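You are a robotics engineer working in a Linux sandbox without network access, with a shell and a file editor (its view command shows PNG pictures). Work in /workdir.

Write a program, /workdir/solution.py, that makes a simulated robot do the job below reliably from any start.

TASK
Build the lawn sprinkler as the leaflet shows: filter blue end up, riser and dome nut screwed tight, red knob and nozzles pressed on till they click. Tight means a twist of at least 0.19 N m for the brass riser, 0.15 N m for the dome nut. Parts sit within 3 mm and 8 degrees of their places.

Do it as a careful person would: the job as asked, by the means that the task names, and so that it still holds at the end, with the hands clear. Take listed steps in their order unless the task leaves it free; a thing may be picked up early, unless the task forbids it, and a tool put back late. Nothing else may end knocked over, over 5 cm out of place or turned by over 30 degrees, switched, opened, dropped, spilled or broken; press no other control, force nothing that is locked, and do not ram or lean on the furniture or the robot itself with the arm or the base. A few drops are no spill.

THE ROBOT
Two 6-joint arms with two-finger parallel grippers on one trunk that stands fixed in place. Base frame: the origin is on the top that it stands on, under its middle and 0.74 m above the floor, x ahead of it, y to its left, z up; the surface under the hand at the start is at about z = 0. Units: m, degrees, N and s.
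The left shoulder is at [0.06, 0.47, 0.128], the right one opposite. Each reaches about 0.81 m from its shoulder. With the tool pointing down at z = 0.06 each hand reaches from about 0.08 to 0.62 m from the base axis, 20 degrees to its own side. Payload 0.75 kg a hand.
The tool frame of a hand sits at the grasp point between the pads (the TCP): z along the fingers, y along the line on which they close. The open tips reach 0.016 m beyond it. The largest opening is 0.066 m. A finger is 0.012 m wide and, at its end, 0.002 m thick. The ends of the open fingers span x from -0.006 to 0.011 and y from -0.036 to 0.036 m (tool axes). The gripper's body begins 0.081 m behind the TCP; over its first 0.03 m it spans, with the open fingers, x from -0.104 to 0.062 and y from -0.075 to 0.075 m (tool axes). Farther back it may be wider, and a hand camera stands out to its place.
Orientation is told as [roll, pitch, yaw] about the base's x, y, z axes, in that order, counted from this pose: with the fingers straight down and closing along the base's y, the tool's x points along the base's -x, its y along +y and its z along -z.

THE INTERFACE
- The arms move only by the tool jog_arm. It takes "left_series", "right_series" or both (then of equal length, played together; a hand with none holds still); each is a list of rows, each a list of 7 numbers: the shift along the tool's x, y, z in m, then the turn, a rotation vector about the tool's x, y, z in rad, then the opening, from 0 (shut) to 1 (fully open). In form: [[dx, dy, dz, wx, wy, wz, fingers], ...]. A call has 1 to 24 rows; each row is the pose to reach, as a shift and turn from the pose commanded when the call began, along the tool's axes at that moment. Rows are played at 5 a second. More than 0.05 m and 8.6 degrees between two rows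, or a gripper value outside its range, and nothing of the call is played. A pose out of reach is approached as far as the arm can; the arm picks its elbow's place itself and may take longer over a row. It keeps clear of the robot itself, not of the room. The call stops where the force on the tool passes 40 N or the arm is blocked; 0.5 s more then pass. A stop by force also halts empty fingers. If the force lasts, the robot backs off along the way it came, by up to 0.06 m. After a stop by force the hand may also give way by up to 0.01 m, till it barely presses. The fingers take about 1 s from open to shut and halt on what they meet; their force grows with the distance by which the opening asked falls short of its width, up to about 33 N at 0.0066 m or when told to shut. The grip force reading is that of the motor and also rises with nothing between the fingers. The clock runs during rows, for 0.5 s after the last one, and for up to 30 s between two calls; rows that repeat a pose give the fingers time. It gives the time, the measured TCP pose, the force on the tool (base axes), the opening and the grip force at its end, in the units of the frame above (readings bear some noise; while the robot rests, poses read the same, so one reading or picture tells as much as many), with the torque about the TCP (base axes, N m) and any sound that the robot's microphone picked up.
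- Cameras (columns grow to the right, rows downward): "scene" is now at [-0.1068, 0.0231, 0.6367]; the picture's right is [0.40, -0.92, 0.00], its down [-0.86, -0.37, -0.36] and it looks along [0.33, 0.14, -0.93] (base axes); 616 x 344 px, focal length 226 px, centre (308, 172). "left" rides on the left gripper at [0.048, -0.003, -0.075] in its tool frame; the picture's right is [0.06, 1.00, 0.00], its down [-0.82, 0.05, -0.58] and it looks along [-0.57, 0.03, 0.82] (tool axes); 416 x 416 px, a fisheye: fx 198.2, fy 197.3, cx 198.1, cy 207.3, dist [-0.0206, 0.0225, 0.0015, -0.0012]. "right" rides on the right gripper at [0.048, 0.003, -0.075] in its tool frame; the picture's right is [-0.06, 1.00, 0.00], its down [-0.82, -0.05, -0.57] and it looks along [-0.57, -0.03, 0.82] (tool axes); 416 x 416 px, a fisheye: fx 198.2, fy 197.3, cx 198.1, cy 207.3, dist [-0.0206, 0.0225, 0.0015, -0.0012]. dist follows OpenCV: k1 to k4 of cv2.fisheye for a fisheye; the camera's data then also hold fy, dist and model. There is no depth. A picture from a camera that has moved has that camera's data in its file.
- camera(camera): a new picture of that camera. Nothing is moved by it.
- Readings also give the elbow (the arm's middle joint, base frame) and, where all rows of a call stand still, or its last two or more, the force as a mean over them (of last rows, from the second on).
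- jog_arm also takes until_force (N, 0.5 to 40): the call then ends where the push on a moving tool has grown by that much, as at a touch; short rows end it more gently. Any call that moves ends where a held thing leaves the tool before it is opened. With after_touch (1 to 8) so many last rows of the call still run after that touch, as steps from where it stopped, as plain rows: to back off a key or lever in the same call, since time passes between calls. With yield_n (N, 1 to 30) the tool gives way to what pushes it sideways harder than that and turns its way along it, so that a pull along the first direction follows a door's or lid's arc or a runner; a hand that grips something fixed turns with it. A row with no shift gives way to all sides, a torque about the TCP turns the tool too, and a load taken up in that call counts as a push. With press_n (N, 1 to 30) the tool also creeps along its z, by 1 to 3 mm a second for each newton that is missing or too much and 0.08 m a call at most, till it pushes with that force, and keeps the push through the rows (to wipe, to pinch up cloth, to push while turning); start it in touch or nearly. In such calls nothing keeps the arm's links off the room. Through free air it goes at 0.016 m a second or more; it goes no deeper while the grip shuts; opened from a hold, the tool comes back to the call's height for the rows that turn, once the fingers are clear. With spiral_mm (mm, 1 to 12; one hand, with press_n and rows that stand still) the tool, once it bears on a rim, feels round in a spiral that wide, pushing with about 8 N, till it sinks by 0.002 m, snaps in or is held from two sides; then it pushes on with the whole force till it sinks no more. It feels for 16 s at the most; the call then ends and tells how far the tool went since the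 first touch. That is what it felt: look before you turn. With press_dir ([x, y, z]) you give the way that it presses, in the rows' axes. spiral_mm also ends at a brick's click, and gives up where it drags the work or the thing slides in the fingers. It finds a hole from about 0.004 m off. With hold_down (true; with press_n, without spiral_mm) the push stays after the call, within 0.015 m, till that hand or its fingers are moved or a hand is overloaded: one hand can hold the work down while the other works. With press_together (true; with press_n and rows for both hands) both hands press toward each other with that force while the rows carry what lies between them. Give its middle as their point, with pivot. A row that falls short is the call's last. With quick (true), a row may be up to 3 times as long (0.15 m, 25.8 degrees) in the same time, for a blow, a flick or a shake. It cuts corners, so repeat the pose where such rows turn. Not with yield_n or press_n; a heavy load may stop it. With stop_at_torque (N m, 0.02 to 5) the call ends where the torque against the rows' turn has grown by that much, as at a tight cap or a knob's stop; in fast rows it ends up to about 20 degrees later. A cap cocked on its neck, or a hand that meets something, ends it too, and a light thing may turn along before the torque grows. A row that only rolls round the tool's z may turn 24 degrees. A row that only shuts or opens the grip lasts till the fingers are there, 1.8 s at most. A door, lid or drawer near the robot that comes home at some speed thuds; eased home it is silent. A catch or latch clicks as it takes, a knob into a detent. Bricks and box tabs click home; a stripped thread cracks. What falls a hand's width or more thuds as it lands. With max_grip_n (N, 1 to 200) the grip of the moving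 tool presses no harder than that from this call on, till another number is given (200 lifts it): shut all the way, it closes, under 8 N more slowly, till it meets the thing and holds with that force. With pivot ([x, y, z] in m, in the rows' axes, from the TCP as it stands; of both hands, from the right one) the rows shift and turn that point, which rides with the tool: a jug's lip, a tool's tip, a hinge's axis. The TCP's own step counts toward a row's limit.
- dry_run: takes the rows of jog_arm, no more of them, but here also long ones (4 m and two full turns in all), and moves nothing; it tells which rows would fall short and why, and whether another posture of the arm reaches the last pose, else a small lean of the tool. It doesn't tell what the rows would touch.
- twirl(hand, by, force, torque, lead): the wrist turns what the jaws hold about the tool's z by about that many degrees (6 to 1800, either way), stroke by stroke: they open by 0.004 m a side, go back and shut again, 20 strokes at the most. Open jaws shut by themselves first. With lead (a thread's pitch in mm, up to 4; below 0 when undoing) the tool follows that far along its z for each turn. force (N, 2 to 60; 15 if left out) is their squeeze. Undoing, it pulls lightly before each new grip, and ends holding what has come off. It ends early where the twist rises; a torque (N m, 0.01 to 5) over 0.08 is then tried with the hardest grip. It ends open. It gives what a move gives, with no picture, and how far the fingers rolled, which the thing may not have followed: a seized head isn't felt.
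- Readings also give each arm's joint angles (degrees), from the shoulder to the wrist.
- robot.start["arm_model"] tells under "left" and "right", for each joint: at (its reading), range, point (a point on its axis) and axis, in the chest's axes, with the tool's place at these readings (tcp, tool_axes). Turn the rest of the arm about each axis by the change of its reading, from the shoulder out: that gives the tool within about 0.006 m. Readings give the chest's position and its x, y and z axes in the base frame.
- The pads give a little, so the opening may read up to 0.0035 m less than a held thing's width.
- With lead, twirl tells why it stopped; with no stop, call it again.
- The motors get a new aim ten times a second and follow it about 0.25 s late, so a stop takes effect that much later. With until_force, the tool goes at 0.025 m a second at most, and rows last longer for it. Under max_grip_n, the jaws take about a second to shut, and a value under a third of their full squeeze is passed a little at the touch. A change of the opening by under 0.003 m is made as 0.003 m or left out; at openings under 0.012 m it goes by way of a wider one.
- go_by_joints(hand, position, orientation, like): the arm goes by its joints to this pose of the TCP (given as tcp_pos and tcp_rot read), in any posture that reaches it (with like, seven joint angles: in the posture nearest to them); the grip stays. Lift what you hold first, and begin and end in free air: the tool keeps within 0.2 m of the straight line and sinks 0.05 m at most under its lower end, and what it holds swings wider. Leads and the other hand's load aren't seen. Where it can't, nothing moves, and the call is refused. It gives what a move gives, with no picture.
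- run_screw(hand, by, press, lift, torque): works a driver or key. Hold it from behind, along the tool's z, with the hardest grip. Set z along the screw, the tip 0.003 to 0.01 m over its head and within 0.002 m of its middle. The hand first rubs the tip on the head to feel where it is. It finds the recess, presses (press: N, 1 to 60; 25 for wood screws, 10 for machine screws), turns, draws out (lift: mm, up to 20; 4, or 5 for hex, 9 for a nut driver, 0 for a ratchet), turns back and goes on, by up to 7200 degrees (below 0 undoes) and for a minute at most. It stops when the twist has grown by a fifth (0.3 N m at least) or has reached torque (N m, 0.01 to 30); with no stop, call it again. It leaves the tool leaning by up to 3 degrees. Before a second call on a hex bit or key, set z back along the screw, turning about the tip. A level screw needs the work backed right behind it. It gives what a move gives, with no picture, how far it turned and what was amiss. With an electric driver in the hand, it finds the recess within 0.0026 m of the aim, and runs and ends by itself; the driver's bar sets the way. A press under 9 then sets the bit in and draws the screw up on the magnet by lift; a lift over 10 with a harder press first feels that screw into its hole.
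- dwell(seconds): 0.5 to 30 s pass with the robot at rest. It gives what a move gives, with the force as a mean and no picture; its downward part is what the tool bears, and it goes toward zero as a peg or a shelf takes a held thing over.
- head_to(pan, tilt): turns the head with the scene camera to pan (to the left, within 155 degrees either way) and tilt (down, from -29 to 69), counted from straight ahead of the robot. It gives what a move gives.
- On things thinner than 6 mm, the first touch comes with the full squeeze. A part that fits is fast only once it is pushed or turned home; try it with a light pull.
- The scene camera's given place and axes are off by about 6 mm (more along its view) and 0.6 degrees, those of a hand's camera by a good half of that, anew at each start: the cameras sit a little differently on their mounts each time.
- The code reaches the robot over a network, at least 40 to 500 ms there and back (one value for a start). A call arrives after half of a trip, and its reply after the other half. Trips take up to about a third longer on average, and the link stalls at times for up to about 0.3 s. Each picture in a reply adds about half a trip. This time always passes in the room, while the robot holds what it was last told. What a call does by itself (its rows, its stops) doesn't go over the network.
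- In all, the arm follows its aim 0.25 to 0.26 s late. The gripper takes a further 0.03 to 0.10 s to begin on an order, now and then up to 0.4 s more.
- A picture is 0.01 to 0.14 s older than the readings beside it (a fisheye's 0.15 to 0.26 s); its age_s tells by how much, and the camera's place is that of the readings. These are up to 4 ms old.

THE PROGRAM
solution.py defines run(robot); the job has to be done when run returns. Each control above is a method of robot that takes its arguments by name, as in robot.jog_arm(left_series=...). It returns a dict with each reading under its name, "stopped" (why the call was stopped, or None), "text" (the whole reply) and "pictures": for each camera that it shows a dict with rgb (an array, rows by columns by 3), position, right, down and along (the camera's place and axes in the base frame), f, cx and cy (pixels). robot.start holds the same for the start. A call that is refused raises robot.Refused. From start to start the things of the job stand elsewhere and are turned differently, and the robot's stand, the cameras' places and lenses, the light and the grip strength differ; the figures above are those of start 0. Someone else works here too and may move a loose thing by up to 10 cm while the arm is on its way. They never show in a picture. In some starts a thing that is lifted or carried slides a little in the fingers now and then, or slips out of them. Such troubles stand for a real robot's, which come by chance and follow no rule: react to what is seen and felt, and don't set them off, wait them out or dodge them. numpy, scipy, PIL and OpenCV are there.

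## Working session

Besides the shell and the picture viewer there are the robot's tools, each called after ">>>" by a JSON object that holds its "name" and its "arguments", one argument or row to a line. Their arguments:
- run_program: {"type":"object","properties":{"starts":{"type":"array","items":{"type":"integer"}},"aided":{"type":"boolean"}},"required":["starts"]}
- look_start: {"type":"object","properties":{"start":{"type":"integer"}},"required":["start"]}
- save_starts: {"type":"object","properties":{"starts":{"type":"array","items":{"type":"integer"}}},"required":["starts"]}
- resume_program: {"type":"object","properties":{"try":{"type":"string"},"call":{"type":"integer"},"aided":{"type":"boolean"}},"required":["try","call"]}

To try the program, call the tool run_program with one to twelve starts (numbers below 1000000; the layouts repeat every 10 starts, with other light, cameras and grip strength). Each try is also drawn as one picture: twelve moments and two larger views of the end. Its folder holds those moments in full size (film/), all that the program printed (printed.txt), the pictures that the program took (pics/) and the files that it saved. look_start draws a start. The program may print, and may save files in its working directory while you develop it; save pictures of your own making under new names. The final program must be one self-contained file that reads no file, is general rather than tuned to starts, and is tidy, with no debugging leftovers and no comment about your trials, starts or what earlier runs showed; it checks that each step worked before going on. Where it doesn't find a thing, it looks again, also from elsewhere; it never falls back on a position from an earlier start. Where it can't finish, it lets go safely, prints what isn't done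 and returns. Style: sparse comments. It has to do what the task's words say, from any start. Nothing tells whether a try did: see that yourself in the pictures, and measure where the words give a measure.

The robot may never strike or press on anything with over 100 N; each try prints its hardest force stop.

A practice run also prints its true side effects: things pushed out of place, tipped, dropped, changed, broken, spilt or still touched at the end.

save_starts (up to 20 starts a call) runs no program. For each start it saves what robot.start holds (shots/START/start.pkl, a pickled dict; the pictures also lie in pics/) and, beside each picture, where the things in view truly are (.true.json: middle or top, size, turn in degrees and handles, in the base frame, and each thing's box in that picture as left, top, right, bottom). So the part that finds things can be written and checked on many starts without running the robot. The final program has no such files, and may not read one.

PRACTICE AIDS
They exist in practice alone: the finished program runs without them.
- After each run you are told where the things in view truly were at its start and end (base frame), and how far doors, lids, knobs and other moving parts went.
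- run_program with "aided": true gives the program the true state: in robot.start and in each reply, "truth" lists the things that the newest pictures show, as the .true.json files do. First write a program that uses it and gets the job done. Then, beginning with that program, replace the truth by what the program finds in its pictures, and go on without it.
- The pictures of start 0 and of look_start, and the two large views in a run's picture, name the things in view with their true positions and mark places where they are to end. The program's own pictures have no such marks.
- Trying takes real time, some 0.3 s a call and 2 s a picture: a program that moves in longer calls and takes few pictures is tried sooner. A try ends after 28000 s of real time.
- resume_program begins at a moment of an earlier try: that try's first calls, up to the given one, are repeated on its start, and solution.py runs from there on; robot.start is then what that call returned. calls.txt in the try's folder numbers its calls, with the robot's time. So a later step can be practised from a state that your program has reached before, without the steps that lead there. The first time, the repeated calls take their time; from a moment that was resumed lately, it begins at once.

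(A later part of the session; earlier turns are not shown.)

```bash
cd /workdir/dev; cat core.py kin.py
```

```text
from collections import namedtuple
from contextlib import contextmanager, suppress
from copy import copy
from functools import cached_property, partial
from itertools import product

import cv2
import numpy as np
from scipy.optimize import least_squares
from scipy.spatial import ConvexHull
from scipy.spatial.transform import Rotation as Rot

X, Y, Z = np.eye(3)
DOWN = np.diag([-1.0, 1.0, -1.0])
MM = 0.001


# ---------------------------------------------------------------- geometry

def unit(v):
    v = np.asarray(v, float)
    return v / np.maximum(np.linalg.norm(v, axis=-1, keepdims=True), 1e-12)


def turn(axis, degrees):
    return Rot.from_rotvec(unit(axis) * np.radians(degrees)).as_matrix()


def rotvec(R):
    return Rot.from_matrix(R).as_rotvec()


def frame(p=(0, 0, 0), R=np.eye(3)):
    T = np.zeros(np.broadcast_shapes(np.shape(p)[:-1], np.shape(R)[:-2]) + (4, 4))
    T[..., :3, :3], T[..., :3, 3], T[..., 3, 3] = R, p, 1
    return T


def inv(T):
    R = np.swapaxes(T[..., :3, :3], -1, -2)
    return frame(-(R @ T[..., :3, 3:])[..., 0], R)


def apply(T, P):
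    return np.asarray(P) @ T[:3, :3].T + T[:3, 3]


def shifted(T, d):
    return frame(T[..., :3, 3] + d, T[..., :3, :3])


def difference(A, B):
    """Shift and rotation vector that lead from pose B to pose A."""
    return np.concatenate([A[..., :3, 3] - B[..., :3, 3],
                           rotvec(A[..., :3, :3] @ np.swapaxes(B[..., :3, :3], -1, -2))], -1)


def twist(x):
    return frame(x[:3], Rot.from_rotvec(x[3:]).as_matrix())


def angle(a, b):
    return float(np.degrees(np.arccos(np.clip(unit(a) @ unit(b), -1, 1))))


def align(a, b):
    n = np.cross(a, b)
    if np.linalg.norm(n) < 1e-9:
        return np.eye(3) if np.dot(a, b) > 0 else turn(np.cross(a, [0.3, 0.5, 0.81]), 180)
    return turn(n, angle(a, b))


def heading(degrees):
    return np.array([np.cos(np.radians(degrees)), np.sin(np.radians(degrees)), 0.0 * degrees])


def bearing(v):
    return float(np.degrees(np.arctan2(v[1], v[0])))


def wrap(degrees, period=360.0):
    return (degrees + period / 2) % period - period / 2


# ---------------------------------------------------------------- pictures

TABLE, GREEN, BRASS, RED, ORANGE, BLUE, WHITE, WOOD, DARK, GREY = range(10)


def ramp(v, lo, hi):
    return np.clip((v - lo) / (hi - lo), 0, 1)


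class View:
    """One picture: its lens, its stated pose and a score for each colour."""

    def __init__(self, pic):
        self.pose = frame(pic['position'], Rot.from_matrix(np.column_stack(
            [pic['right'], pic['down'], pic['along']])).as_matrix())
        self.f = np.array([pic['f'], pic.get('fy', pic['f'])], float)
        self.c = np.array([pic['cx'], pic['cy']], float) - 0.5
        self.dist = np.array(pic['dist'], float) if pic.get('model') == 'fisheye' else None
        self.rgb = np.asarray(pic['rgb'], np.float32)
        self.size = np.array(self.rgb.shape[1::-1])
        self.colour = self._scores(cv2.GaussianBlur(self.rgb, (0, 0), 0.6))
        self.free = np.ones(self.rgb.shape[:2], np.float32)
        self.clutter = []

    def hide(self, solids, pose, but=None):
        """Leaves out of any search what these solids cover, but for their faces of one colour."""
        px = np.stack(np.meshgrid(*[np.arange(n // 2) * 2 + 0.5 for n in self.size]), -1)
        depth, colour, _ = cast([(solids, inv(self.pose) @ pose)], self.rays(px).reshape(-1, 3))
        hit = np.isfinite(depth) & (colour != but)
        cover = cv2.dilate(hit.reshape(px.shape[:2]).astype(np.float32), np.ones((3, 3)))
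        self.free *= 1 - cv2.resize(cover, tuple(self.size))

    @staticmethod
    def _scores(rgb):
        r, g, b = np.moveaxis(0.65 * np.log((rgb + 8) / (285 - rgb)), 2, 0)
        top = rgb.max(2)
        sample = np.stack([r - g, g - b], -1)[(rgb.min(2) > 55) & (top < 245)][::5]
        neutral = np.array([0.09, 0.19])
        for reach in (0.25, 0.18, 0.1, 0.1):
            near = np.linalg.norm(sample - neutral, axis=1) < reach
            if near.sum() > 50:
                neutral = np.median(sample[near], axis=0)
        rg, gb = r - g - neutral[0], g - b - neutral[1]
        hue, sat = np.degrees(np.arctan2(gb, rg)), np.hypot(rg, gb)
        s = np.zeros(rgb.shape[:2] + (10,), np.float32)
        s[..., GREEN] = ramp(-rg, 0.08, 0.3) * ramp(gb, -0.2, -0.05)
        s[..., BLUE] = ramp(-gb, 0.18, 0.45) * ramp(-rg, 0.02, 0.2)
        s[..., BRASS] = ramp(gb, 0.17, 0.55) * ramp(hue, 46, 58) * ramp(-hue, -108, -96)
        s[..., RED] = ramp(rg, 0.25, 0.7) * ramp(-hue, -15, -6) * ramp(hue, -50, -30)
        s[..., ORANGE] = ramp(rg, 0.18, 0.55) * ramp(hue, 4, 13) * ramp(-hue, -52, -40)
        s[..., WOOD] = ramp(sat, 0.07, 0.18) * ramp(0.5 * ramp(top, 215, 255) - sat, -0.7, -0.45) * ramp(hue, 15, 30) * ramp(-hue, -80, -62)
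        s[..., [BRASS, RED, ORANGE, WOOD]] *= ramp(1 - rgb.min(2) / (top + 1), 0.13, 0.25)[..., None]
        plain = ramp(-sat, -0.36, -0.16)
        lit = top[(top > 60) & (sat < 0.2)]
        level = top / (np.median(lit) if len(lit) else 150)
        s[..., DARK] = ramp(-level, -0.55, -0.35) * ramp(-sat, -0.55, -0.3)
        bleach = np.clip(-(rg * neutral[0] + gb * neutral[1]) / (neutral @ neutral + 1e-6), 0, 1)
        pale = ramp(-np.hypot(rg + bleach * neutral[0], gb + bleach * neutral[1]), -0.36, -0.16)
        s[..., WHITE] = pale * np.maximum(0.5 + 1.5 * np.log(level + 0.01), 0)
        s[..., TABLE] = plain * (1 - s[..., DARK])
        # The filter's mesh is as plain as the table, and shows only by being lighter, darker or bluer than it.
        odd = np.log((rgb + 8) / (cv2.medianBlur(rgb.astype(np.uint8), 41) + 8.0))
        s[..., GREY] = np.maximum(ramp(np.abs(odd.mean(2) + 0.06), 0.14, 0.36), ramp(odd[..., 2] - odd[..., 0], 0.05, 0.2))
        return s

    def project(self, P):
        """Pixels of points given in the camera's own frame."""
        P = np.asarray(P, float)
        if self.dist is None:
            return P[..., :2] / np.maximum(P[..., 2:], 1e-6) * self.f + self.c
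        r = np.maximum(np.hypot(P[..., 0], P[..., 1]), 1e-12)
        return P[..., :2] * (self._bend(np.arctan2(r, P[..., 2])) / r)[..., None] * self.f + self.c

    def _bend(self, t):
        k, u = self.dist, t * t
        return t * (1 + u * (k[0] + u * (k[1] + u * (k[2] + u * k[3]))))

    def rays(self, px):
        q = (np.asarray(px, float) - self.c) / self.f
        if self.dist is None:
            return unit(np.concatenate([q, np.ones_like(q[..., :1])], -1))
        r = np.maximum(np.linalg.norm(q, axis=-1), 1e-12)
        t = np.minimum(r, 1.6)
        for _ in range(5):
            t = t * np.minimum(r, 1.6) / self._bend(t)
        return np.concatenate([q * (np.sin(t) / r)[..., None], np.cos(t)[..., None]], -1)

    def inside(self, px, margin=3):
        ok = np.all((px > margin) & (px < self.size - 1 - margin), -1)
        if self.dist is not None:
            ok &= np.linalg.norm(px - self.c, axis=-1) < 205 - margin
        return ok

    def sample(self, image, px):
        px = np.asarray(px, np.float32)
        x0 = np.clip(np.floor(px[..., 0]).astype(int), 0, self.size[0] - 2)
        y0 = np.clip(np.floor(px[..., 1]).astype(int), 0, self.size[1] - 2)
        a, b = np.clip(px[..., 0] - x0, 0, 1), np.clip(px[..., 1] - y0, 0, 1)
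        if image.ndim == 3:
            a, b = a[..., None], b[..., None]
        return ((image[y0, x0] * (1 - a) + image[y0, x0 + 1] * a) * (1 - b)
                + (image[y0 + 1, x0] * (1 - a) + image[y0 + 1, x0 + 1] * a) * b)


# ---------------------------------------------------------------- solids

class Lathe:
    """A solid of revolution; the profile lists (radius, height, colour of the next face) in mm."""

    def __init__(self, profile, at=(0, 0, 0), axis=Z, traced=True):
        self.T = frame(np.array(at, float) * MM, align(Z, axis))
        p = np.array([q[:2] for q in profile], float) * MM
        self.r0, self.z0, self.r1, self.z1 = p[:-1, 0], p[:-1, 1], p[1:, 0], p[1:, 1]
        self.colours = np.array([q[2] for q in profile[:-1]])
        self.rims = p[p[:, 0] > 0]
        self.traced = traced
        self.centre = np.array([0, 0, (p[:, 1].min() + p[:, 1].max()) / 2])
        self.reach = np.hypot(p[:, 0], p[:, 1] - self.centre[2]).max()

    def cast(self, o, d):
        dz = np.where(np.abs(d[:, 2:]) < 1e-9, 1e-9, d[:, 2:])
        flat = np.abs(self.z1 - self.z0) < 1e-7
        k = (self.r1 - self.r0) / np.where(flat, 1, self.z1 - self.z0)
        ro = self.r0 + k * (o[2] - self.z0)
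        dd, od, oo = (d[:, :2] ** 2).sum(1, keepdims=True), d[:, :2] @ o[:2, None], o[:2] @ o[:2]
        a, b, c = dd - (k * dz) ** 2, od - ro * k * dz, oo - ro ** 2
        a = np.where(np.abs(a) < 1e-12, 1e-12, a)
        disc = b * b - a * c
        root = np.sqrt(np.maximum(disc, 0))
        best = np.full(a.shape, np.inf)
        for t in ((-b - root) / a, (-b + root) / a):
            z = o[2] + t * dz
            ok = ~flat & (disc > 0) & (t > 0) & ((z - self.z0) * (z - self.z1) <= 0)
            best = np.where(ok, np.minimum(best, t), best)
        t = (self.z0 - o[2]) / dz
        r = np.sqrt(np.maximum(oo + 2 * t * od + t * t * dd, 0))
        best = np.where(flat & (t > 0) & ((r - self.r0) * (r - self.r1) <= 0), t, best)
        face = best.argmin(1)
        return best.min(1), self.colours[face]

    def contour(self, o, spacing):
        P, D = [], []
        for r, z in self.rims:
            a = np.linspace(0, 2 * np.pi, int(np.clip(2 * np.pi * r / spacing, 16, 150)), endpoint=False)
            P.append(np.column_stack([r * np.cos(a), r * np.sin(a), np.full(len(a), z)]))
            D.append(np.column_stack([-np.sin(a), np.cos(a), 0 * a]))
        for r0, z0, r1, z1 in zip(self.r0, self.z0, self.r1, self.z1):
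            if abs(z1 - z0) < 1e-7:
                continue
            c = (r0 + (r1 - r0) / (z1 - z0) * (o[2] - z0)) / max(np.hypot(o[0], o[1]), 1e-9)
            if abs(c) >= 1:
                continue
            n = int(max(1, round(np.hypot(r1 - r0, z1 - z0) / spacing)))
            s = (np.arange(n)[:, None] + 0.5) / n
            for a in np.arctan2(o[1], o[0]) + np.arccos(c) * np.array([1, -1]):
                e = np.array([np.cos(a), np.sin(a), 0])
                p0, p1 = r0 * e + z0 * Z, r1 * e + z1 * Z
                P.append(p0 + s * (p1 - p0))
                D.append(np.tile(unit(p1 - p0), (n, 1)))
        return np.vstack(P), np.vstack(D)


class Block:
    """A convex solid spanned by its corners, in mm."""

    def __init__(self, corners, colour, traced=True):
        pts = np.array(corners, float) * MM
        hull = ConvexHull(pts)
        self.T, self.colour, self.traced = np.eye(4), colour, traced
        self.planes = np.unique(hull.equations.round(7), axis=0)
        self.centre = pts.mean(0)
        self.reach = np.linalg.norm(pts - self.centre, axis=1).max()
        self.edges = []
        for i, (face, others) in enumerate(zip(hull.simplices, hull.neighbors)):
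            for k, j in enumerate(others):
                if j > i and hull.equations[i, :3] @ hull.equations[j, :3] < 0.9999:
                    self.edges.append(pts[np.delete(face, k)])

    def cast(self, o, d):
        slope = d @ self.planes[:, :3].T
        t = -(self.planes[:, :3] @ o + self.planes[:, 3]) / np.where(np.abs(slope) < 1e-12, 1e-12, slope)
        enter = np.where(slope < 0, t, -np.inf).max(1)
        leave = np.where(slope >= 0, t, np.inf).min(1)
        return np.where((enter < leave) & (enter > 0), enter, np.inf), np.full(len(d), self.colour)

    def contour(self, o, spacing):
        P, D = [], []
        for a, b in self.edges:
            n = int(np.clip(np.linalg.norm(b - a) / spacing, 1, 60))
            P.append(a + (np.arange(n)[:, None] + 0.5) / n * (b - a))
            D.append(np.tile(unit(b - a), (n, 1)))
        return np.vstack(P), np.vstack(D)


def cast(items, rays):
    """Depth, colour and item met by each ray; items are (solids, pose in the camera's frame)."""
    depth, colour, owner = np.full(len(rays), np.inf), np.full(len(rays), TABLE), np.full(len(rays), -1)
    for i, (solids, T) in enumerate(items):
        for solid in solids:
            A = T @ solid.T
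            c = apply(A, solid.centre)
            near = np.flatnonzero(c @ c - np.maximum(rays @ c, 0) ** 2 < solid.reach ** 2)
            if len(near):
                t, col = solid.cast(inv(A)[:3, 3], rays[near] @ A[:3, :3])
                hit = t < depth[near]
                depth[near[hit]], colour[near[hit]], owner[near[hit]] = t[hit], col[hit], i
    return depth, colour, owner


def outline(view, items, index, step=2.0):
    """Points of one item where the picture should change colour: place, normal and both colours."""
    solids, T = items[index]
    P, D = [], []
    for solid in solids:
        if solid.traced:
            A = T @ solid.T
            far = np.linalg.norm(apply(A, solid.centre))
            p, d = solid.contour(inv(A)[:3, 3], step * far / view.f[0])
            P.append(apply(A, p))
            D.append(d @ A[:3, :3].T)
    P, D = np.vstack(P), np.vstack(D)
    px = view.project(P)
    normal = unit(view.project(P + D * 1e-4) - px)[:, ::-1] * [1, -1]
    keep = view.inside(px) & (P[:, 2] > 0.005)
    P, px, normal = P[keep], px[keep], normal[keep]
    n = len(P)
    depth, colour, owner = (v.reshape(2, n) for v in cast(
        items, view.rays(np.vstack([px - 0.08 * normal, px + 0.08 * normal]))))
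    far = np.linalg.norm(P, axis=1)
    keep = ((colour[0] != colour[1]) & ~np.isin(colour, (TABLE, GREY)).all(0) & (np.abs(depth.min(0) - far) < 0.025 * far)
            & (owner[depth.argmin(0), np.arange(n)] == index))
    P, px, normal, colour = P[keep], px[keep], normal[keep], colour[:, keep]
    wider = cast(items, view.rays(np.vstack([px - 1.8 * normal, px + 1.8 * normal])))[1].reshape(2, -1)
    keep = (wider == colour).all(0)
    return P[keep], px[keep], normal[keep], colour[:, keep]


def find_edges(view, px, normal, colour, reach):
    """Offset along each normal to the best matching edge, and how good the match is."""
    pad = 4
    s = np.arange(-2 * reach - pad, 2 * reach + pad + 1) * 0.5
    line = px[:, None] + s[None, :, None] * normal[:, None]
    rgb = view.sample(view.rgb, line)
    scores = view.sample(view.colour, line)
    row = np.arange(len(px))
    a, b = scores[row, :, colour[0]], scores[row, :, colour[1]]
    n = len(s) - 2 * pad

    def at(v, k):
        return v[:, pad + k:pad + k + n]

    def before(v):
        return (at(v, -4) + at(v, -3)) / 2

    def after(v):
        return (at(v, 4) + at(v, 3)) / 2

    drop, rise = np.clip(before(a) - after(a), 0, 1), np.clip(after(b) - before(b), 0, 1)
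    vague = np.isin(colour, (TABLE, GREY))
    match = np.where(vague[:1].T, rise * (0.4 + 0.6 * before(a)),
                     np.where(vague[1:].T, drop * (0.4 + 0.6 * after(b)), np.sqrt(drop * rise)))
    hidden = np.maximum(before(scores[..., DARK]), after(scores[..., DARK]))
    match *= np.where((colour == DARK).any(0)[:, None], 1, 1 - 0.9 * hidden)
    slope = np.linalg.norm(at(rgb, 1) - at(rgb, -1), axis=2)
    merit = match * np.sqrt(slope) * (1 - 0.3 * (s[pad:-pad] / reach) ** 2)
    k = merit.argmax(1)
    window = rgb[row[:, None], k[:, None] + np.arange(2 * pad + 1)]
    lo, hi = window[:, :2].mean(1), window[:, -2:].mean(1)
    mix = np.einsum('nkc,nc->nk', window - lo[:, None], hi - lo) / (((hi - lo) ** 2).sum(1)[:, None] + 1e-6)
    offset = s[pad + k] - 0.5 * (np.clip(mix[:, 1:-1], -0.1, 1.1) - 0.5).sum(1)
    return offset, match[row, k]


# ---------------------------------------------------------------- the arm's kinematics

LIMITS = np.array([[-62, 74], [-98, 66], [24, 168], [-124, 124], [16, 119], [-166, 166]], float)
LINKS = np.array([[0, 0, 0], [0, 0, 0], [0.05955, 0, 0.3], [0, 0, 0.2], [0, 0, 0.1], [0, 0, 0.105]])
TOOL = 0.0948


def about(axis, degrees):
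    a = np.radians(degrees)
    i, j, k = {'x': (1, 2, 0), 'y': (2, 0, 1), 'z': (0, 1, 2)}[axis]
    R = np.zeros(np.shape(a) + (3, 3))
    R[..., i, i] = R[..., j, j] = np.cos(a)
    R[..., j, i], R[..., i, j], R[..., k, k] = np.sin(a), -np.sin(a), 1
    return R


class Chain:
    def __init__(self, shoulder, sense):
        self.shoulder, self.sense = np.array(shoulder, float), sense

    def links(self, q):
        """Origins and axes of the six links, for one posture or for many."""
        q = np.asarray(q, float)
        p, R, points, axes = self.shoulder + np.zeros(q.shape[:-1] + (3,)), np.eye(3), [], []
        for j, kind in enumerate('zyyzyz'):
            p = p + R @ LINKS[j]
            R = R @ about(kind, q[..., j] * (1 if kind == 'y' else self.sense))
            points.append(p)
            axes.append(R)
        return points, axes

    def joints(self, q):
        """Points and axes of the six joints, and the tool's pose."""
        points, R = self.links(q)
        axes = [r[:, 1] if kind == 'y' else r[:, 2] * self.sense for r, kind in zip(R, 'zyyzyz')]
        return np.array(points), np.array(axes), frame(points[5] + R[5][:, 2] * TOOL, R[5])

    def fk(self, q):
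        points, R = self.links(q)
        return frame(points[5] + R[5][..., 2] * TOOL, R[5])

    def jacobian(self, q, point=None):
        points, axes, T = self.joints(q)
        return np.vstack([np.cross(axes, (T[:3, 3] if point is None else point) - points).T, axes.T])

    def ik(self, T):
        """Joint angles for one pose or for many; not a number where it is out of reach."""
        w = T[..., :3, 3] - T[..., :3, 2] * (TOOL + LINKS[5, 2]) - self.shoulder
        upper, fore = np.linalg.norm(LINKS[2]), LINKS[3, 2] + LINKS[4, 2]
        kink = np.arctan2(LINKS[2, 0], LINKS[2, 2])
        c = ((w * w).sum(-1) - upper ** 2 - fore ** 2) / (2 * upper * fore)
        bend, swing = np.arccos(np.clip(c, -1, 1)), np.arctan2(w[..., 1], w[..., 0])
        lift = (np.arctan2(np.hypot(w[..., 0], w[..., 1]), w[..., 2])
                - np.arctan2(fore * np.sin(bend), upper + fore * c) - kink)
        forearm = about('z', np.degrees(swing)) @ about('y', np.degrees(lift + bend + kink))
        W = np.swapaxes(forearm, -1, -2) @ T[..., :3, :3]
        q = np.stack([swing * self.sense, lift, bend + kink, np.arctan2(W[..., 1, 2], W[..., 0, 2]) * self.sense,
                      np.arccos(np.clip(W[..., 2, 2], -1, 1)),
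                      np.arctan2(W[..., 2, 1], -W[..., 2, 0]) * self.sense], -1)
        return np.where(np.abs(c)[..., None] < 1, np.degrees(q), np.nan)


def leeway(q):
    """Degrees left to the nearest joint limit."""
    return np.nan_to_num(np.minimum(q - LIMITS[:, 0], LIMITS[:, 1] - q).min(-1), nan=-99)


def read_pose(reading, hand):
    return frame(reading[hand + '_tcp_pos'],
                 Rot.from_euler('xyz', reading[hand + '_tcp_rot'], degrees=True).as_matrix() @ DOWN)


def read_joints(reading, hand):
    return np.delete(np.array(reading[hand + '_joint angles'], float), 2)


def grip_axes(azimuth, pitch=0.0):
    """Tool axes: the camera looks toward `azimuth`, and `pitch` swings the fingers that way."""
    return about('z', azimuth) @ about('y', -pitch) @ DOWN
```

```bash
cd /workdir/dev; cat parts.py sight.py
```

```text
# ---------------------------------------------------------------- the things

class Stance:
    """A way of resting on the table, with points that show the thing and points beside it."""

    def __init__(self, solids, colours, pose, period, cell):
        self.pose, self.period, self.cell = pose, period, cell * MM
        extent = max(np.linalg.norm(apply(pose @ s.T, s.centre)[:2]) + s.reach for s in solids) + 0.015
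        pitch = self.cell / 3
        line = np.arange(-extent, extent, pitch)
        grid = np.stack(np.meshgrid(line, line, [0.0]), -1).reshape(-1, 3)
        depth, colour, _ = cast([(solids, shifted(pose, -10 * Z))], unit(grid - 10 * Z))
        solid = np.isfinite(depth).reshape(len(line), -1)
        grid[:, 2] = np.where(solid.ravel(), 10 - depth, 0)
        grid[:, 2] = np.maximum(grid[:, 2] - 0.003, 0.7 * grid[:, 2])
        self.marks = []
        for c in (c for c in colours if c in colour):
            own = (colour == c).reshape(solid.shape)
            core = cv2.distanceTransform(own.astype(np.uint8), cv2.DIST_L2, 3).ravel() * pitch
            inner = grid[core > min(0.002, 0.6 * core.max())]
            away = cv2.distanceTransform((~own).astype(np.uint8), cv2.DIST_L2, 3).ravel() * pitch
            outer = grid[(away > 1.3 * self.cell) & (away < 2.6 * self.cell)] * [1, 1, 0] + 0.7 * inner[:, 2].mean() * Z
            self.marks.append((c, scatter(inner, 36), scatter(outer, 36)))
        inner = self.marks[0][1]
        self.core = inner[np.argsort(np.linalg.norm(inner[:, :2], axis=1))[:4]]


def scatter(points, count):
    chosen, far = [0], np.full(len(points), np.inf)
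    while len(chosen) < min(count, len(points)):
        far = np.minimum(far, np.linalg.norm(points[:, :2] - points[chosen[-1], :2], axis=1))
        chosen.append(far.argmax())
    return points[chosen]


def lying(radius, middle, droop=0.0):
    return frame(radius * MM * Z, turn(Y, 90 + droop)) @ frame(-middle * MM * Z)


PITCHES = (0, 5, 10, 17, 25, 35, 40, 45, 55, 70, 90, 110, 130, 140)


class Hold:
    """A way of pinching a thing: how far up its axis, how wide it is there, how far the hand may lean from it."""

    def __init__(self, height, width, lean, azimuths=range(0, 360, 10), centred=False, least=0, risk=0.0):
        self.height, self.width, self.azimuths = height * MM, width * MM, np.array(azimuths, float)
        self.pitches = np.array([s * p for p in PITCHES if least <= p <= lean for s in ((1, -1) if p else (1,))], float)
        self.pinch, self.risk = np.array([0 if centred else 2.7, 0, 13]) * MM, risk

    def tool(self, pitch, azimuth):
        """The tool's pose in the thing's frame."""
        R, a = grip_axes(azimuth, pitch), np.radians(pitch)
        height = np.maximum(self.height, (1.5 + 3 * np.cos(a) + 5.3 * np.abs(np.sin(a))) * MM * (np.abs(pitch) < 60))
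        return frame(height[..., None] * Z - R @ self.pinch, R)

    def level(self, pitch):
        """The same, on the side that is up when the thing lies."""
        return self.tool(pitch, 180.0 * (pitch < 0))


class EndHold(Hold):
    """Pinching a lying thing from end to end; the sign of the pitch tells which way round."""

    def __init__(self, length):
        super().__init__(length / 2, length, 0, risk=1.5)
        self.pitches = np.array([1.0, -1.0])

    def tool(self, pitch, azimuth):
        R = about('z', azimuth) @ about('x', 90 * pitch) @ about('y', 90)
        return frame(self.height * Z - R @ self.pinch, R)

    def level(self, pitch):
        return self.tool(pitch, 0.0)


class Kind:
    """A sort of thing. Its frame has z along its axis, from the lower end; sizes are in mm.

    `bulk` lists cylinders (x, y, z, radius, half height) that fill it. It is fitted in the first of its `holds` and
    moved about in the others. `slip` is how far it may be seen to shift in the fingers: across, along and in degrees.
    `guises` are the ways that it may look after a fall, `flips` the turns that hardly change its outline."""

    def __init__(self, name, solids, colours, rests, bulk, holds=(None,), squeeze=200, cell=3.0, faint=0.45,
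                 slip=(4, 4, 10), proper=None, flips=()):
        self.name, self.solids, self.colours, self.rests, self.cell = name, solids, colours, rests, cell
        self.bulk, self.final, self.holds, self.squeeze = np.array(bulk, float) * MM, holds[0], holds[1:], squeeze
        self.faint, self.slip, self.proper, self.guises, self.flips = faint, slip, proper or self, [self], flips
        self.stops = [np.eye(4)] + [pose for pose, _ in rests if abs(pose[2, 2]) < 0.5]
        self.middle = Z * ((self.bulk[:, 2] + self.bulk[:, 4]).max() / 2)

    @cached_property
    def stances(self):
        return [Stance(self.solids, self.colours, pose, period, self.cell) for pose, period in self.rests]


def prism(radius, z0, z1, sides):
    return [radius * heading(360 * (k + 0.5) / sides) + z * Z for k in range(sides) for z in (z0, z1)]


def box(xs, ys, zs):
    return [(x, y, z) for x in xs for y in ys for z in zs]


UPRIGHT = (np.eye(4), 0)
STEM = np.array([62.3, 0, 0])
BARBS = [68 * heading(a) for a in (0, 120, 240)]

FOOT = Kind('foot', [
    Lathe([(0, 0, GREEN), (85, 0, GREEN), (85, 6.2, GREEN), (21, 24, GREEN), (21, 34, GREEN), (10.6, 34, GREEN),
           (10.6, 45.5, BRASS), (7.05, 45.5, DARK), (7.05, 20, DARK), (0, 20, DARK)]),
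    Lathe([(10, 15, GREEN), (10, 95.6, ORANGE), (12.8, 95.6, ORANGE), (12.8, 104, ORANGE), (7.8, 104, ORANGE),
           (7.8, 127, ORANGE), (0, 127, ORANGE)], (0, 0, 16.8), X),
    Lathe([(11, 10, GREEN), (11, 34.4, GREEN), (2.9, 34.4, GREEN), (2.9, 39, BRASS), (2.9, 44, BRASS), (0, 44, BRASS)], STEM)],
    (GREEN, ORANGE), [(np.eye(4), 360)],
    [(0, 0, 3, 85, 3), (0, 0, 30, 21, 4), (0, 0, 40, 11, 6), (62, 0, 28, 11, 6.5), (62, 0, 39, 3, 5)]
    + [(x, 0, 17, 10.5, 10) for x in (28, 42, 76, 88)] + [(x, 0, 17, 13, 13) for x in (101, 116)],
    [Hold(41, 21, 45)], cell=7)
KNOB = Kind('red knob', [Lathe([(0, 0, RED), (15, 0, RED), (15, 14.5, RED), (13.6, 16, RED), (0, 16, RED)])],
            (RED,), [UPRIGHT, (lying(15, 8), 360)], [(0, 0, 8, 15, 8)], [Hold(7.5, 30, 25), Hold(7.5, 30, 140), EndHold(16)], cell=4)
FILTER = Kind('filter', [Lathe([(0, 0, GREY), (5, 0, GREY), (6.2, 3, GREY), (6.2, 24, BLUE), (6.4, 24, BLUE),
                                (6.4, 36, BLUE), (0, 36, BLUE)])],
              (BLUE, GREY), [UPRIGHT, (lying(6.4, 30), 360)], [(0, 0, z, 6.4, 4.5) for z in (4.5, 13.5, 22.5, 31.5)],
              [Hold(31.5, 13, 25), Hold(30.5, 13, 140), EndHold(36)], squeeze=14)
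RISER = Kind('riser', [
    Block(prism(18.25, 0, 25.8, 6), BRASS),
    Lathe([(15.7, 25, BRASS), (15.7, 28.7, BRASS), (8.4, 34.7, BRASS), (8.4, 58, BRASS), (12.8, 58, BRASS),
           (12.8, 59.8, BRASS), (4.63, 59.8, BRASS), (4.63, 104, BRASS), (3.7, 104, BRASS), (3.7, 112, BRASS),
           (2.7, 113, BRASS), (0, 113, BRASS)])],
    (BRASS,), [(lying(14.1, 45, 6), 360), (np.eye(4), 60)],
    [(0, 0, 7, 17, 7), (0, 0, 22, 17, 8), (0, 0, 37, 8.5, 7), (0, 0, 51, 8.5, 7), (0, 0, 59, 12, 2)]
    + [(0, 0, z, 4.3, 5) for z in (67, 77, 87, 97, 108)],
    [Hold(22.5, 32, 0, range(30, 360, 60), True), Hold(18, 36, 140, range(0, 360, 30)),
     Hold(44, 17, 90, range(0, 360, 30), least=70, risk=1.5)], cell=4)
BUSH = Kind('bush', [Lathe([(5.2, 0, WHITE), (12, 0, TABLE), (12, 8, WHITE), (5.2, 8, TABLE), (5.2, 0, TABLE)])],
            (WHITE,), [(frame(14 * MM * Z), 0), UPRIGHT], [(0, 0, 4, 12, 4)],
            [Hold(4.8, 24, 20), Hold(4.8, 24, 140)], faint=0.12, slip=(3, 2, 3))
ROTOR = Kind('rotor', [Lathe([(0, 0, BRASS), (16, 0, BRASS), (16, 28, BRASS), (4.6, 28, DARK), (4.6, 1, DARK),
                              (0, 1, DARK)])]
             + [Lathe([(3.55, 10, BRASS), (3.55, 64, BRASS)], (0, 0, 5.8), b) for b in BARBS]
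             + [Lathe([(0, 5, BRASS), (3.6, 5, BRASS), (3.6, 20, BRASS), (7.9, 20, BRASS), (7.9, 23.8, BRASS),
                       (3.05, 23.8, BRASS), (3.05, 31.6, BRASS), (0, 31.6, BRASS)], b) for b in BARBS],
             (BRASS,), [(np.eye(4), 120)],
             [(0, 0, 14, 16, 14)] + [(*(f * b[:2]), z, r, h) for b in BARBS for f, z, r, h in (
                 (0.35, 6, 6, 3.5), (0.55, 6, 6, 3.5), (0.75, 6, 6, 3.5), (1, 13, 8, 11), (1, 28, 3, 4))],
             [Hold(19, 32, 25), Hold(19, 32, 55)], cell=4)
HUB = Hold(19, 32, 0, centred=True)
DOME = [(13.8, 11, BRASS), (13, 15.1, BRASS), (10.6, 18.7, BRASS), (6.9, 21.4, BRASS), (2.4, 22.8, BRASS), (0, 23, BRASS)]
# The nut's wall mirrors the table while it stands, so its outline is no guide then.
NUT = Kind('dome nut', [Lathe(DOME), Lathe([(0, 0, BRASS), (13.8, 0, BRASS), DOME[0]], traced=False)],
           (BRASS,), [UPRIGHT], [(0, 0, 7, 14.2, 7), (0, 0, 18, 11, 5)],
           [Hold(6.5, 28.4, 0, centred=True), Hold(6.5, 28.4, 55)], cell=4, slip=(1, 3, 1))
# Toppled, it lies past level. A quarter turn leaves it aslant, and from there it drops onto its base.
ASLANT = turn(Y, 34) @ Z
NUT.guises.append(Kind(
    'dome nut', [Lathe([(0, 0, DARK), (3.6, 0, BRASS), (14, 0, BRASS), (14, 11, BRASS)] + DOME[1:], 13.6 * Z - 7 * ASLANT, ASLANT)],
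    (BRASS,), [(lying(15.7, 13.6), 360)], [(0, 0, 14, 15, 14)], [NUT.final, Hold(13.6, 28.4, 140, (0, 180))], cell=4,
    slip=(2, 2, 3), proper=NUT))
NOZZLE = Kind('nozzle', [Lathe([(0, 0, ORANGE), (7.9, 0, ORANGE), (7.9, 15, ORANGE), (4.8, 21, ORANGE),
                                (0, 21, ORANGE)])],
              (ORANGE,), [(lying(8, 10), 360), UPRIGHT], [(0, 0, 5, 8, 5), (0, 0, 15.5, 8, 5.5)],
              [Hold(8.5, 16, 25), Hold(8.5, 16, 140), EndHold(21)], flips=[frame(21 * MM * Z, turn(X, 180))])
POSTS = [np.array([x, 0, 14]) for x in (2, 51.5)]
BOARD = Kind('board', [Block(box((-75, 75), (-22, 22), (0, 6)), WOOD), Block(box((-75, -31), (-22, 22), (0, 20)), WOOD)]
             + [Lathe([(5.5, 0, TABLE), (11.7, 0, TABLE), (11.7, 7.7, WHITE), (5.5, 7.7, WHITE)], p) for p in POSTS],
             (WOOD, WHITE), [(np.eye(4), 360)],
             [(x, y, 3, 13, 3) for x in range(-20, 70, 21) for y in (-11, 11)]
             + [(x, y, 10, 13, 10) for x in (-64, -42) for y in (-11, 11)] + [(p[0], 0, 10, 9, 7) for p in POSTS],
             cell=4, faint=0.35, flips=[frame(R=turn(Z, 180))])

# The leaflet leans on a stand that faces its own x; the ellipses are its green drawings.
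EASEL = np.array([[0.098, 0.0], [-0.058, 0.268], [-0.098, 0.0]])
EASEL_HALF = 0.211
DRAWINGS = np.array([[-159, 222, 38, 19], [-72, 201, 28, 13], [45, 200, 40, 13], [144, 201, 22, 11],
                     [-57, 114, 20, 9], [-159, 27, 18, 9], [-34, 31, 28, 13], [114, 50, 30, 33]]) * MM
LEAFLET = [Block([(x / MM, y / MM, z / MM) for x, z in EASEL for y in (-EASEL_HALF, EASEL_HALF)], WHITE, False)]


def fingers(gap):
    h = gap / MM / 2
    blades = [[(x, s * (h + y), 16) for x in (-1.6, 8.2) for y in (0.2, 1.8)]
              + [(x, s * (h + y), -14) for x in (-12, 14.4) for y in (3.1, 15)] for s in (1, -1)]
    roots = [[(x, s * (h + y), -13.9) for x in (-12, 14.4) for y in (3.1, 15)]
             + [(x, s * (h + y), -55) for x in (-27, 28) for y in (5, 32)] for s in (1, -1)]
    return [Block(b, DARK) for b in blades] + [Block(b, DARK, False) for b in roots]


# ---------------------------------------------------------------- finding and measuring

def spread_out(points, spots, ground=None):
    """Points of a thing for each of many (x, y, heading) places."""
    a = np.radians(spots[:, 2:])
    c, s = np.cos(a), np.sin(a)
    P = np.stack([spots[:, :1] + c * points[:, 0] - s * points[:, 1],
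                  spots[:, 1:2] + s * points[:, 0] + c * points[:, 1], points[:, 2] + 0 * a], -1)
    return P + ground(P.mean(1))[:, None, None] * Z if ground else P


def tint(views, points, colour, past_dark=True):
    """Mean score of a colour over each row of points, and the share of them that was in sight."""
    total = seen = share = 0
    for view in views:
        P = apply(inv(view.pose), points)
        px = view.project(P)
        weight = view.inside(px) * (P[..., 2] > 0.01) * view.sample(view.free, px)
        score = view.sample(view.colour[..., colour], px)
        if past_dark:
            weight = weight * np.maximum(score, 1 - view.sample(view.colour[..., DARK], px))
        total, seen = total + (weight * score).sum(-1), seen + weight.sum(-1)
        share = np.maximum(share, weight.mean(-1))
    return total / np.maximum(seen, 1e-6), share


def likeness(views, marks, spots, ground=None):
    total = 0
    for k, (colour, inner, outer) in enumerate(marks):
        inside, share = tint(views, spread_out(inner, spots, ground), colour)
        outside = tint(views, spread_out(outer, spots, ground), colour)[0]
        total = total + (inside - outside) * ramp(share, 0.15, 0.8) * (0.25 if k else 1)
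    return total / (0.75 + 0.25 * len(marks))


def climb(score, spot, steps, rounds=4):
    moves = np.array(np.meshgrid(*[(0, -1, 1) if s else (0,) for s in steps])).reshape(3, -1).T * steps
    for _ in range(rounds):
        values = score(spot + moves)
        spot, moves = spot + moves[values.argmax()], moves * 0.62
    return values.max(), spot


def place_of(spot):
    return frame([spot[0], spot[1], 0], turn(Z, spot[2]))


def in_parts(function, rows):
    return np.concatenate([function(part) for part in np.array_split(rows, len(rows) // 4000 + 1)])


def scan(views, kind, centre, radius, allowed=None, count=4, ground=None):
    """Likely poses of a kind of thing on the table around a point, as (score, pose), best first."""
    found = []
    for stance in kind.stances:
        line = np.arange(-radius, radius, stance.cell)
        spots = np.stack(np.meshgrid(centre[0] + line, centre[1] + line, [0.0]), -1).reshape(-1, 3)
        spots = spots[np.linalg.norm(spots[:, :2] - centre[:2], axis=1) <= radius]
        hint = in_parts(lambda part: tint(views, spread_out(stance.core, part, ground), stance.marks[0][0], False)[0], spots)
        spots = spots[np.argsort(-hint)[:min(1500, (hint > 0.15).sum())]]
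        if allowed and len(spots):
            spots = spots[allowed(spots * [1, 1, 0])]
        if not len(spots):
            continue
        step = 15 if kind.bulk[:, 3].max() + np.ptp(kind.bulk[:, :3]) > 0.05 else 30
        spots = np.vstack([spots + [0, 0, a] for a in np.arange(0, max(stance.period, 1), step)])
        score = partial(likeness, views, stance.marks, ground=ground)
        values = in_parts(score, spots)
        for _ in range(count):
            k = values.argmax()
            if values[k] < 0.1:
                break
            value, spot = climb(score, spots[k], np.array([stance.cell, stance.cell, step * bool(stance.period)]) / 2)
            found.append((value, place_of(spot) @ stance.pose))
            values[np.linalg.norm(spots[:, :2] - spots[k, :2], axis=1) < 0.015] = 0
    return sorted(found, key=lambda f: -f[0])


def find_leaflet(view):
    """Score and pose of the leaflet, found by its green drawings."""
    a = np.radians(np.arange(0, 360, 45))

    def rings(grow, add):
        u = DRAWINGS[:, :1] + (DRAWINGS[:, 2:3] * grow + add) * np.cos(a)
        v = DRAWINGS[:, 1:2] + (DRAWINGS[:, 3:] * grow + add) * np.sin(a)
        return np.stack([0.1015 - v * 0.5, u - 0.003, v * 0.866], -1).reshape(-1, 3)

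    inner, outer = rings(0.6, 0), rings(1, 0.012)
    score = partial(likeness, [view], [(GREEN, inner, outer)])
    spots, yaws = [np.zeros((0, 3))], np.arange(0, 360, 4.0)
    _, _, stats, middles = cv2.connectedComponentsWithStats((view.colour[..., GREEN] > 0.5).astype(np.uint8))
    blobs = [k for k in np.argsort(-stats[:, 4])[1:16] if stats[k, 4] > 8]
    for ray in view.rays(middles[blobs]) @ view.pose[:3, :3].T:
        for mark in inner.reshape(-1, len(a), 3).mean(1)[[0, 2, 6, 7]]:
            if ray[2] < -0.2:
                p = view.pose[:3, 3] + ray * (mark[2] - view.pose[2, 3]) / ray[2]
                spots.append(np.column_stack([(p - about('z', yaws) @ mark)[:, :2], yaws]))
    spots = np.vstack(spots)
    facing = ((view.pose[:2, 3] - spots[:, :2]) * heading(spots[:, 2])[:2].T).sum(1) > -0.35
    spots = spots[facing & (np.linalg.norm(spots[:, :2] - [0.15, 0], axis=1) < 0.75)]
    if not len(spots):
        return 0.0, None
    value, spot = max((climb(score, s, np.array([0.008, 0.008, 2]), 6) for s in spots[np.argsort(-score(spots))[:8]]),
                      key=lambda f: f[0])
    return value, place_of(spot)


Fit = namedtuple('Fit', 'pose quality count information')


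def fit(views, solids, pose, spread, axes=np.eye(3), pivot=(0, 0, 0), reaches=(6, 3, 2, 2), span=1.0):
    """Moves a model till its outline lies on the pictures' edges.

    `spread` tells how far it may be off along and about `axes`, in mm and degrees.
    Only what lies within `span` of the pivot counts."""
    centre = apply(pose, pivot)
    prior = 1 / np.maximum(np.r_[np.array(spread[:3]) * MM, np.radians(spread[3:])], 1e-6) ** 2
    x, now = np.zeros(6), pose
    for reach in reaches:
        J, offset, match = [], [], []
        for view in views:
            P, px, normal, colour = outline(view, [(solids, inv(view.pose) @ now)] + view.clutter, 0)
            near = np.linalg.norm(apply(view.pose, P) - apply(now, pivot), axis=1) < span
            P, px, normal, colour = P[near], px[near], normal[near], colour[:, near]
            if len(P):
                o, m = find_edges(view, px, normal, colour, reach)
                g = np.stack([((view.project(P + 1e-5 * e) - px) * normal).sum(1) / 1e-5
                              for e in axes.T @ view.pose[:3, :3]], 1)
                lever = (apply(view.pose, P) - apply(now, pivot)) @ axes
                J.append(np.hstack([g, np.cross(lever, g)]))
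                offset.append(o)
                match.append(m)
        if sum(map(len, J)) < 6:
            return Fit(pose, 0.0, 0, np.zeros((6, 6)))
        J, offset, match = np.vstack(J), np.concatenate(offset), np.concatenate(match)
        trust = ramp(match, 0.08, 0.4) * min(1, 40 * len(views) / len(J)) / 0.35 ** 2
        step = np.zeros(6)
        for k in range(8):
            weight = trust / (1 + ((J @ step - offset) / max(0.45, reach / (1.5 + k))) ** 2)
            H = J.T @ (J * weight[:, None])
            step = np.linalg.solve(H + np.diag(prior), J.T @ (weight * offset) - prior * x)
        x = x + step
        R = Rot.from_rotvec(axes @ x[3:]).as_matrix()
        now = frame(centre + axes @ x[:3] + R @ (pose[:3, 3] - centre), R @ pose[:3, :3])
    good = (match > 0.1) / (1 + ((J @ step - offset) / 1.0) ** 4)
    return Fit(now, float(good.mean()), len(J), H)


def showing(view, solids, pose, colour):
    """How well the picture has a colour where a model's visible faces have it."""
    T = inv(view.pose) @ pose
    corners = view.project(np.vstack([apply(T @ s.T, s.contour(inv(T @ s.T)[:3, 3], 0.02)[0]) for s in solids]))
    low, high = np.clip(corners.min(0), 0, view.size - 1), np.clip(corners.max(0), 0, view.size - 1)
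    px = np.stack(np.meshgrid(*[np.arange(a, b, max(0.5, (b - a) / 120)) for a, b in zip(low, high)]), -1).reshape(-1, 2)
    px = px[view.inside(px)]
    _, colours, owner = cast([(solids, T)] + view.clutter, view.rays(px))
    px = px[(owner == 0) & (colours == colour)]
    return float(view.sample(view.colour[..., colour], px).mean()) if len(px) > 4 else 0.0
```

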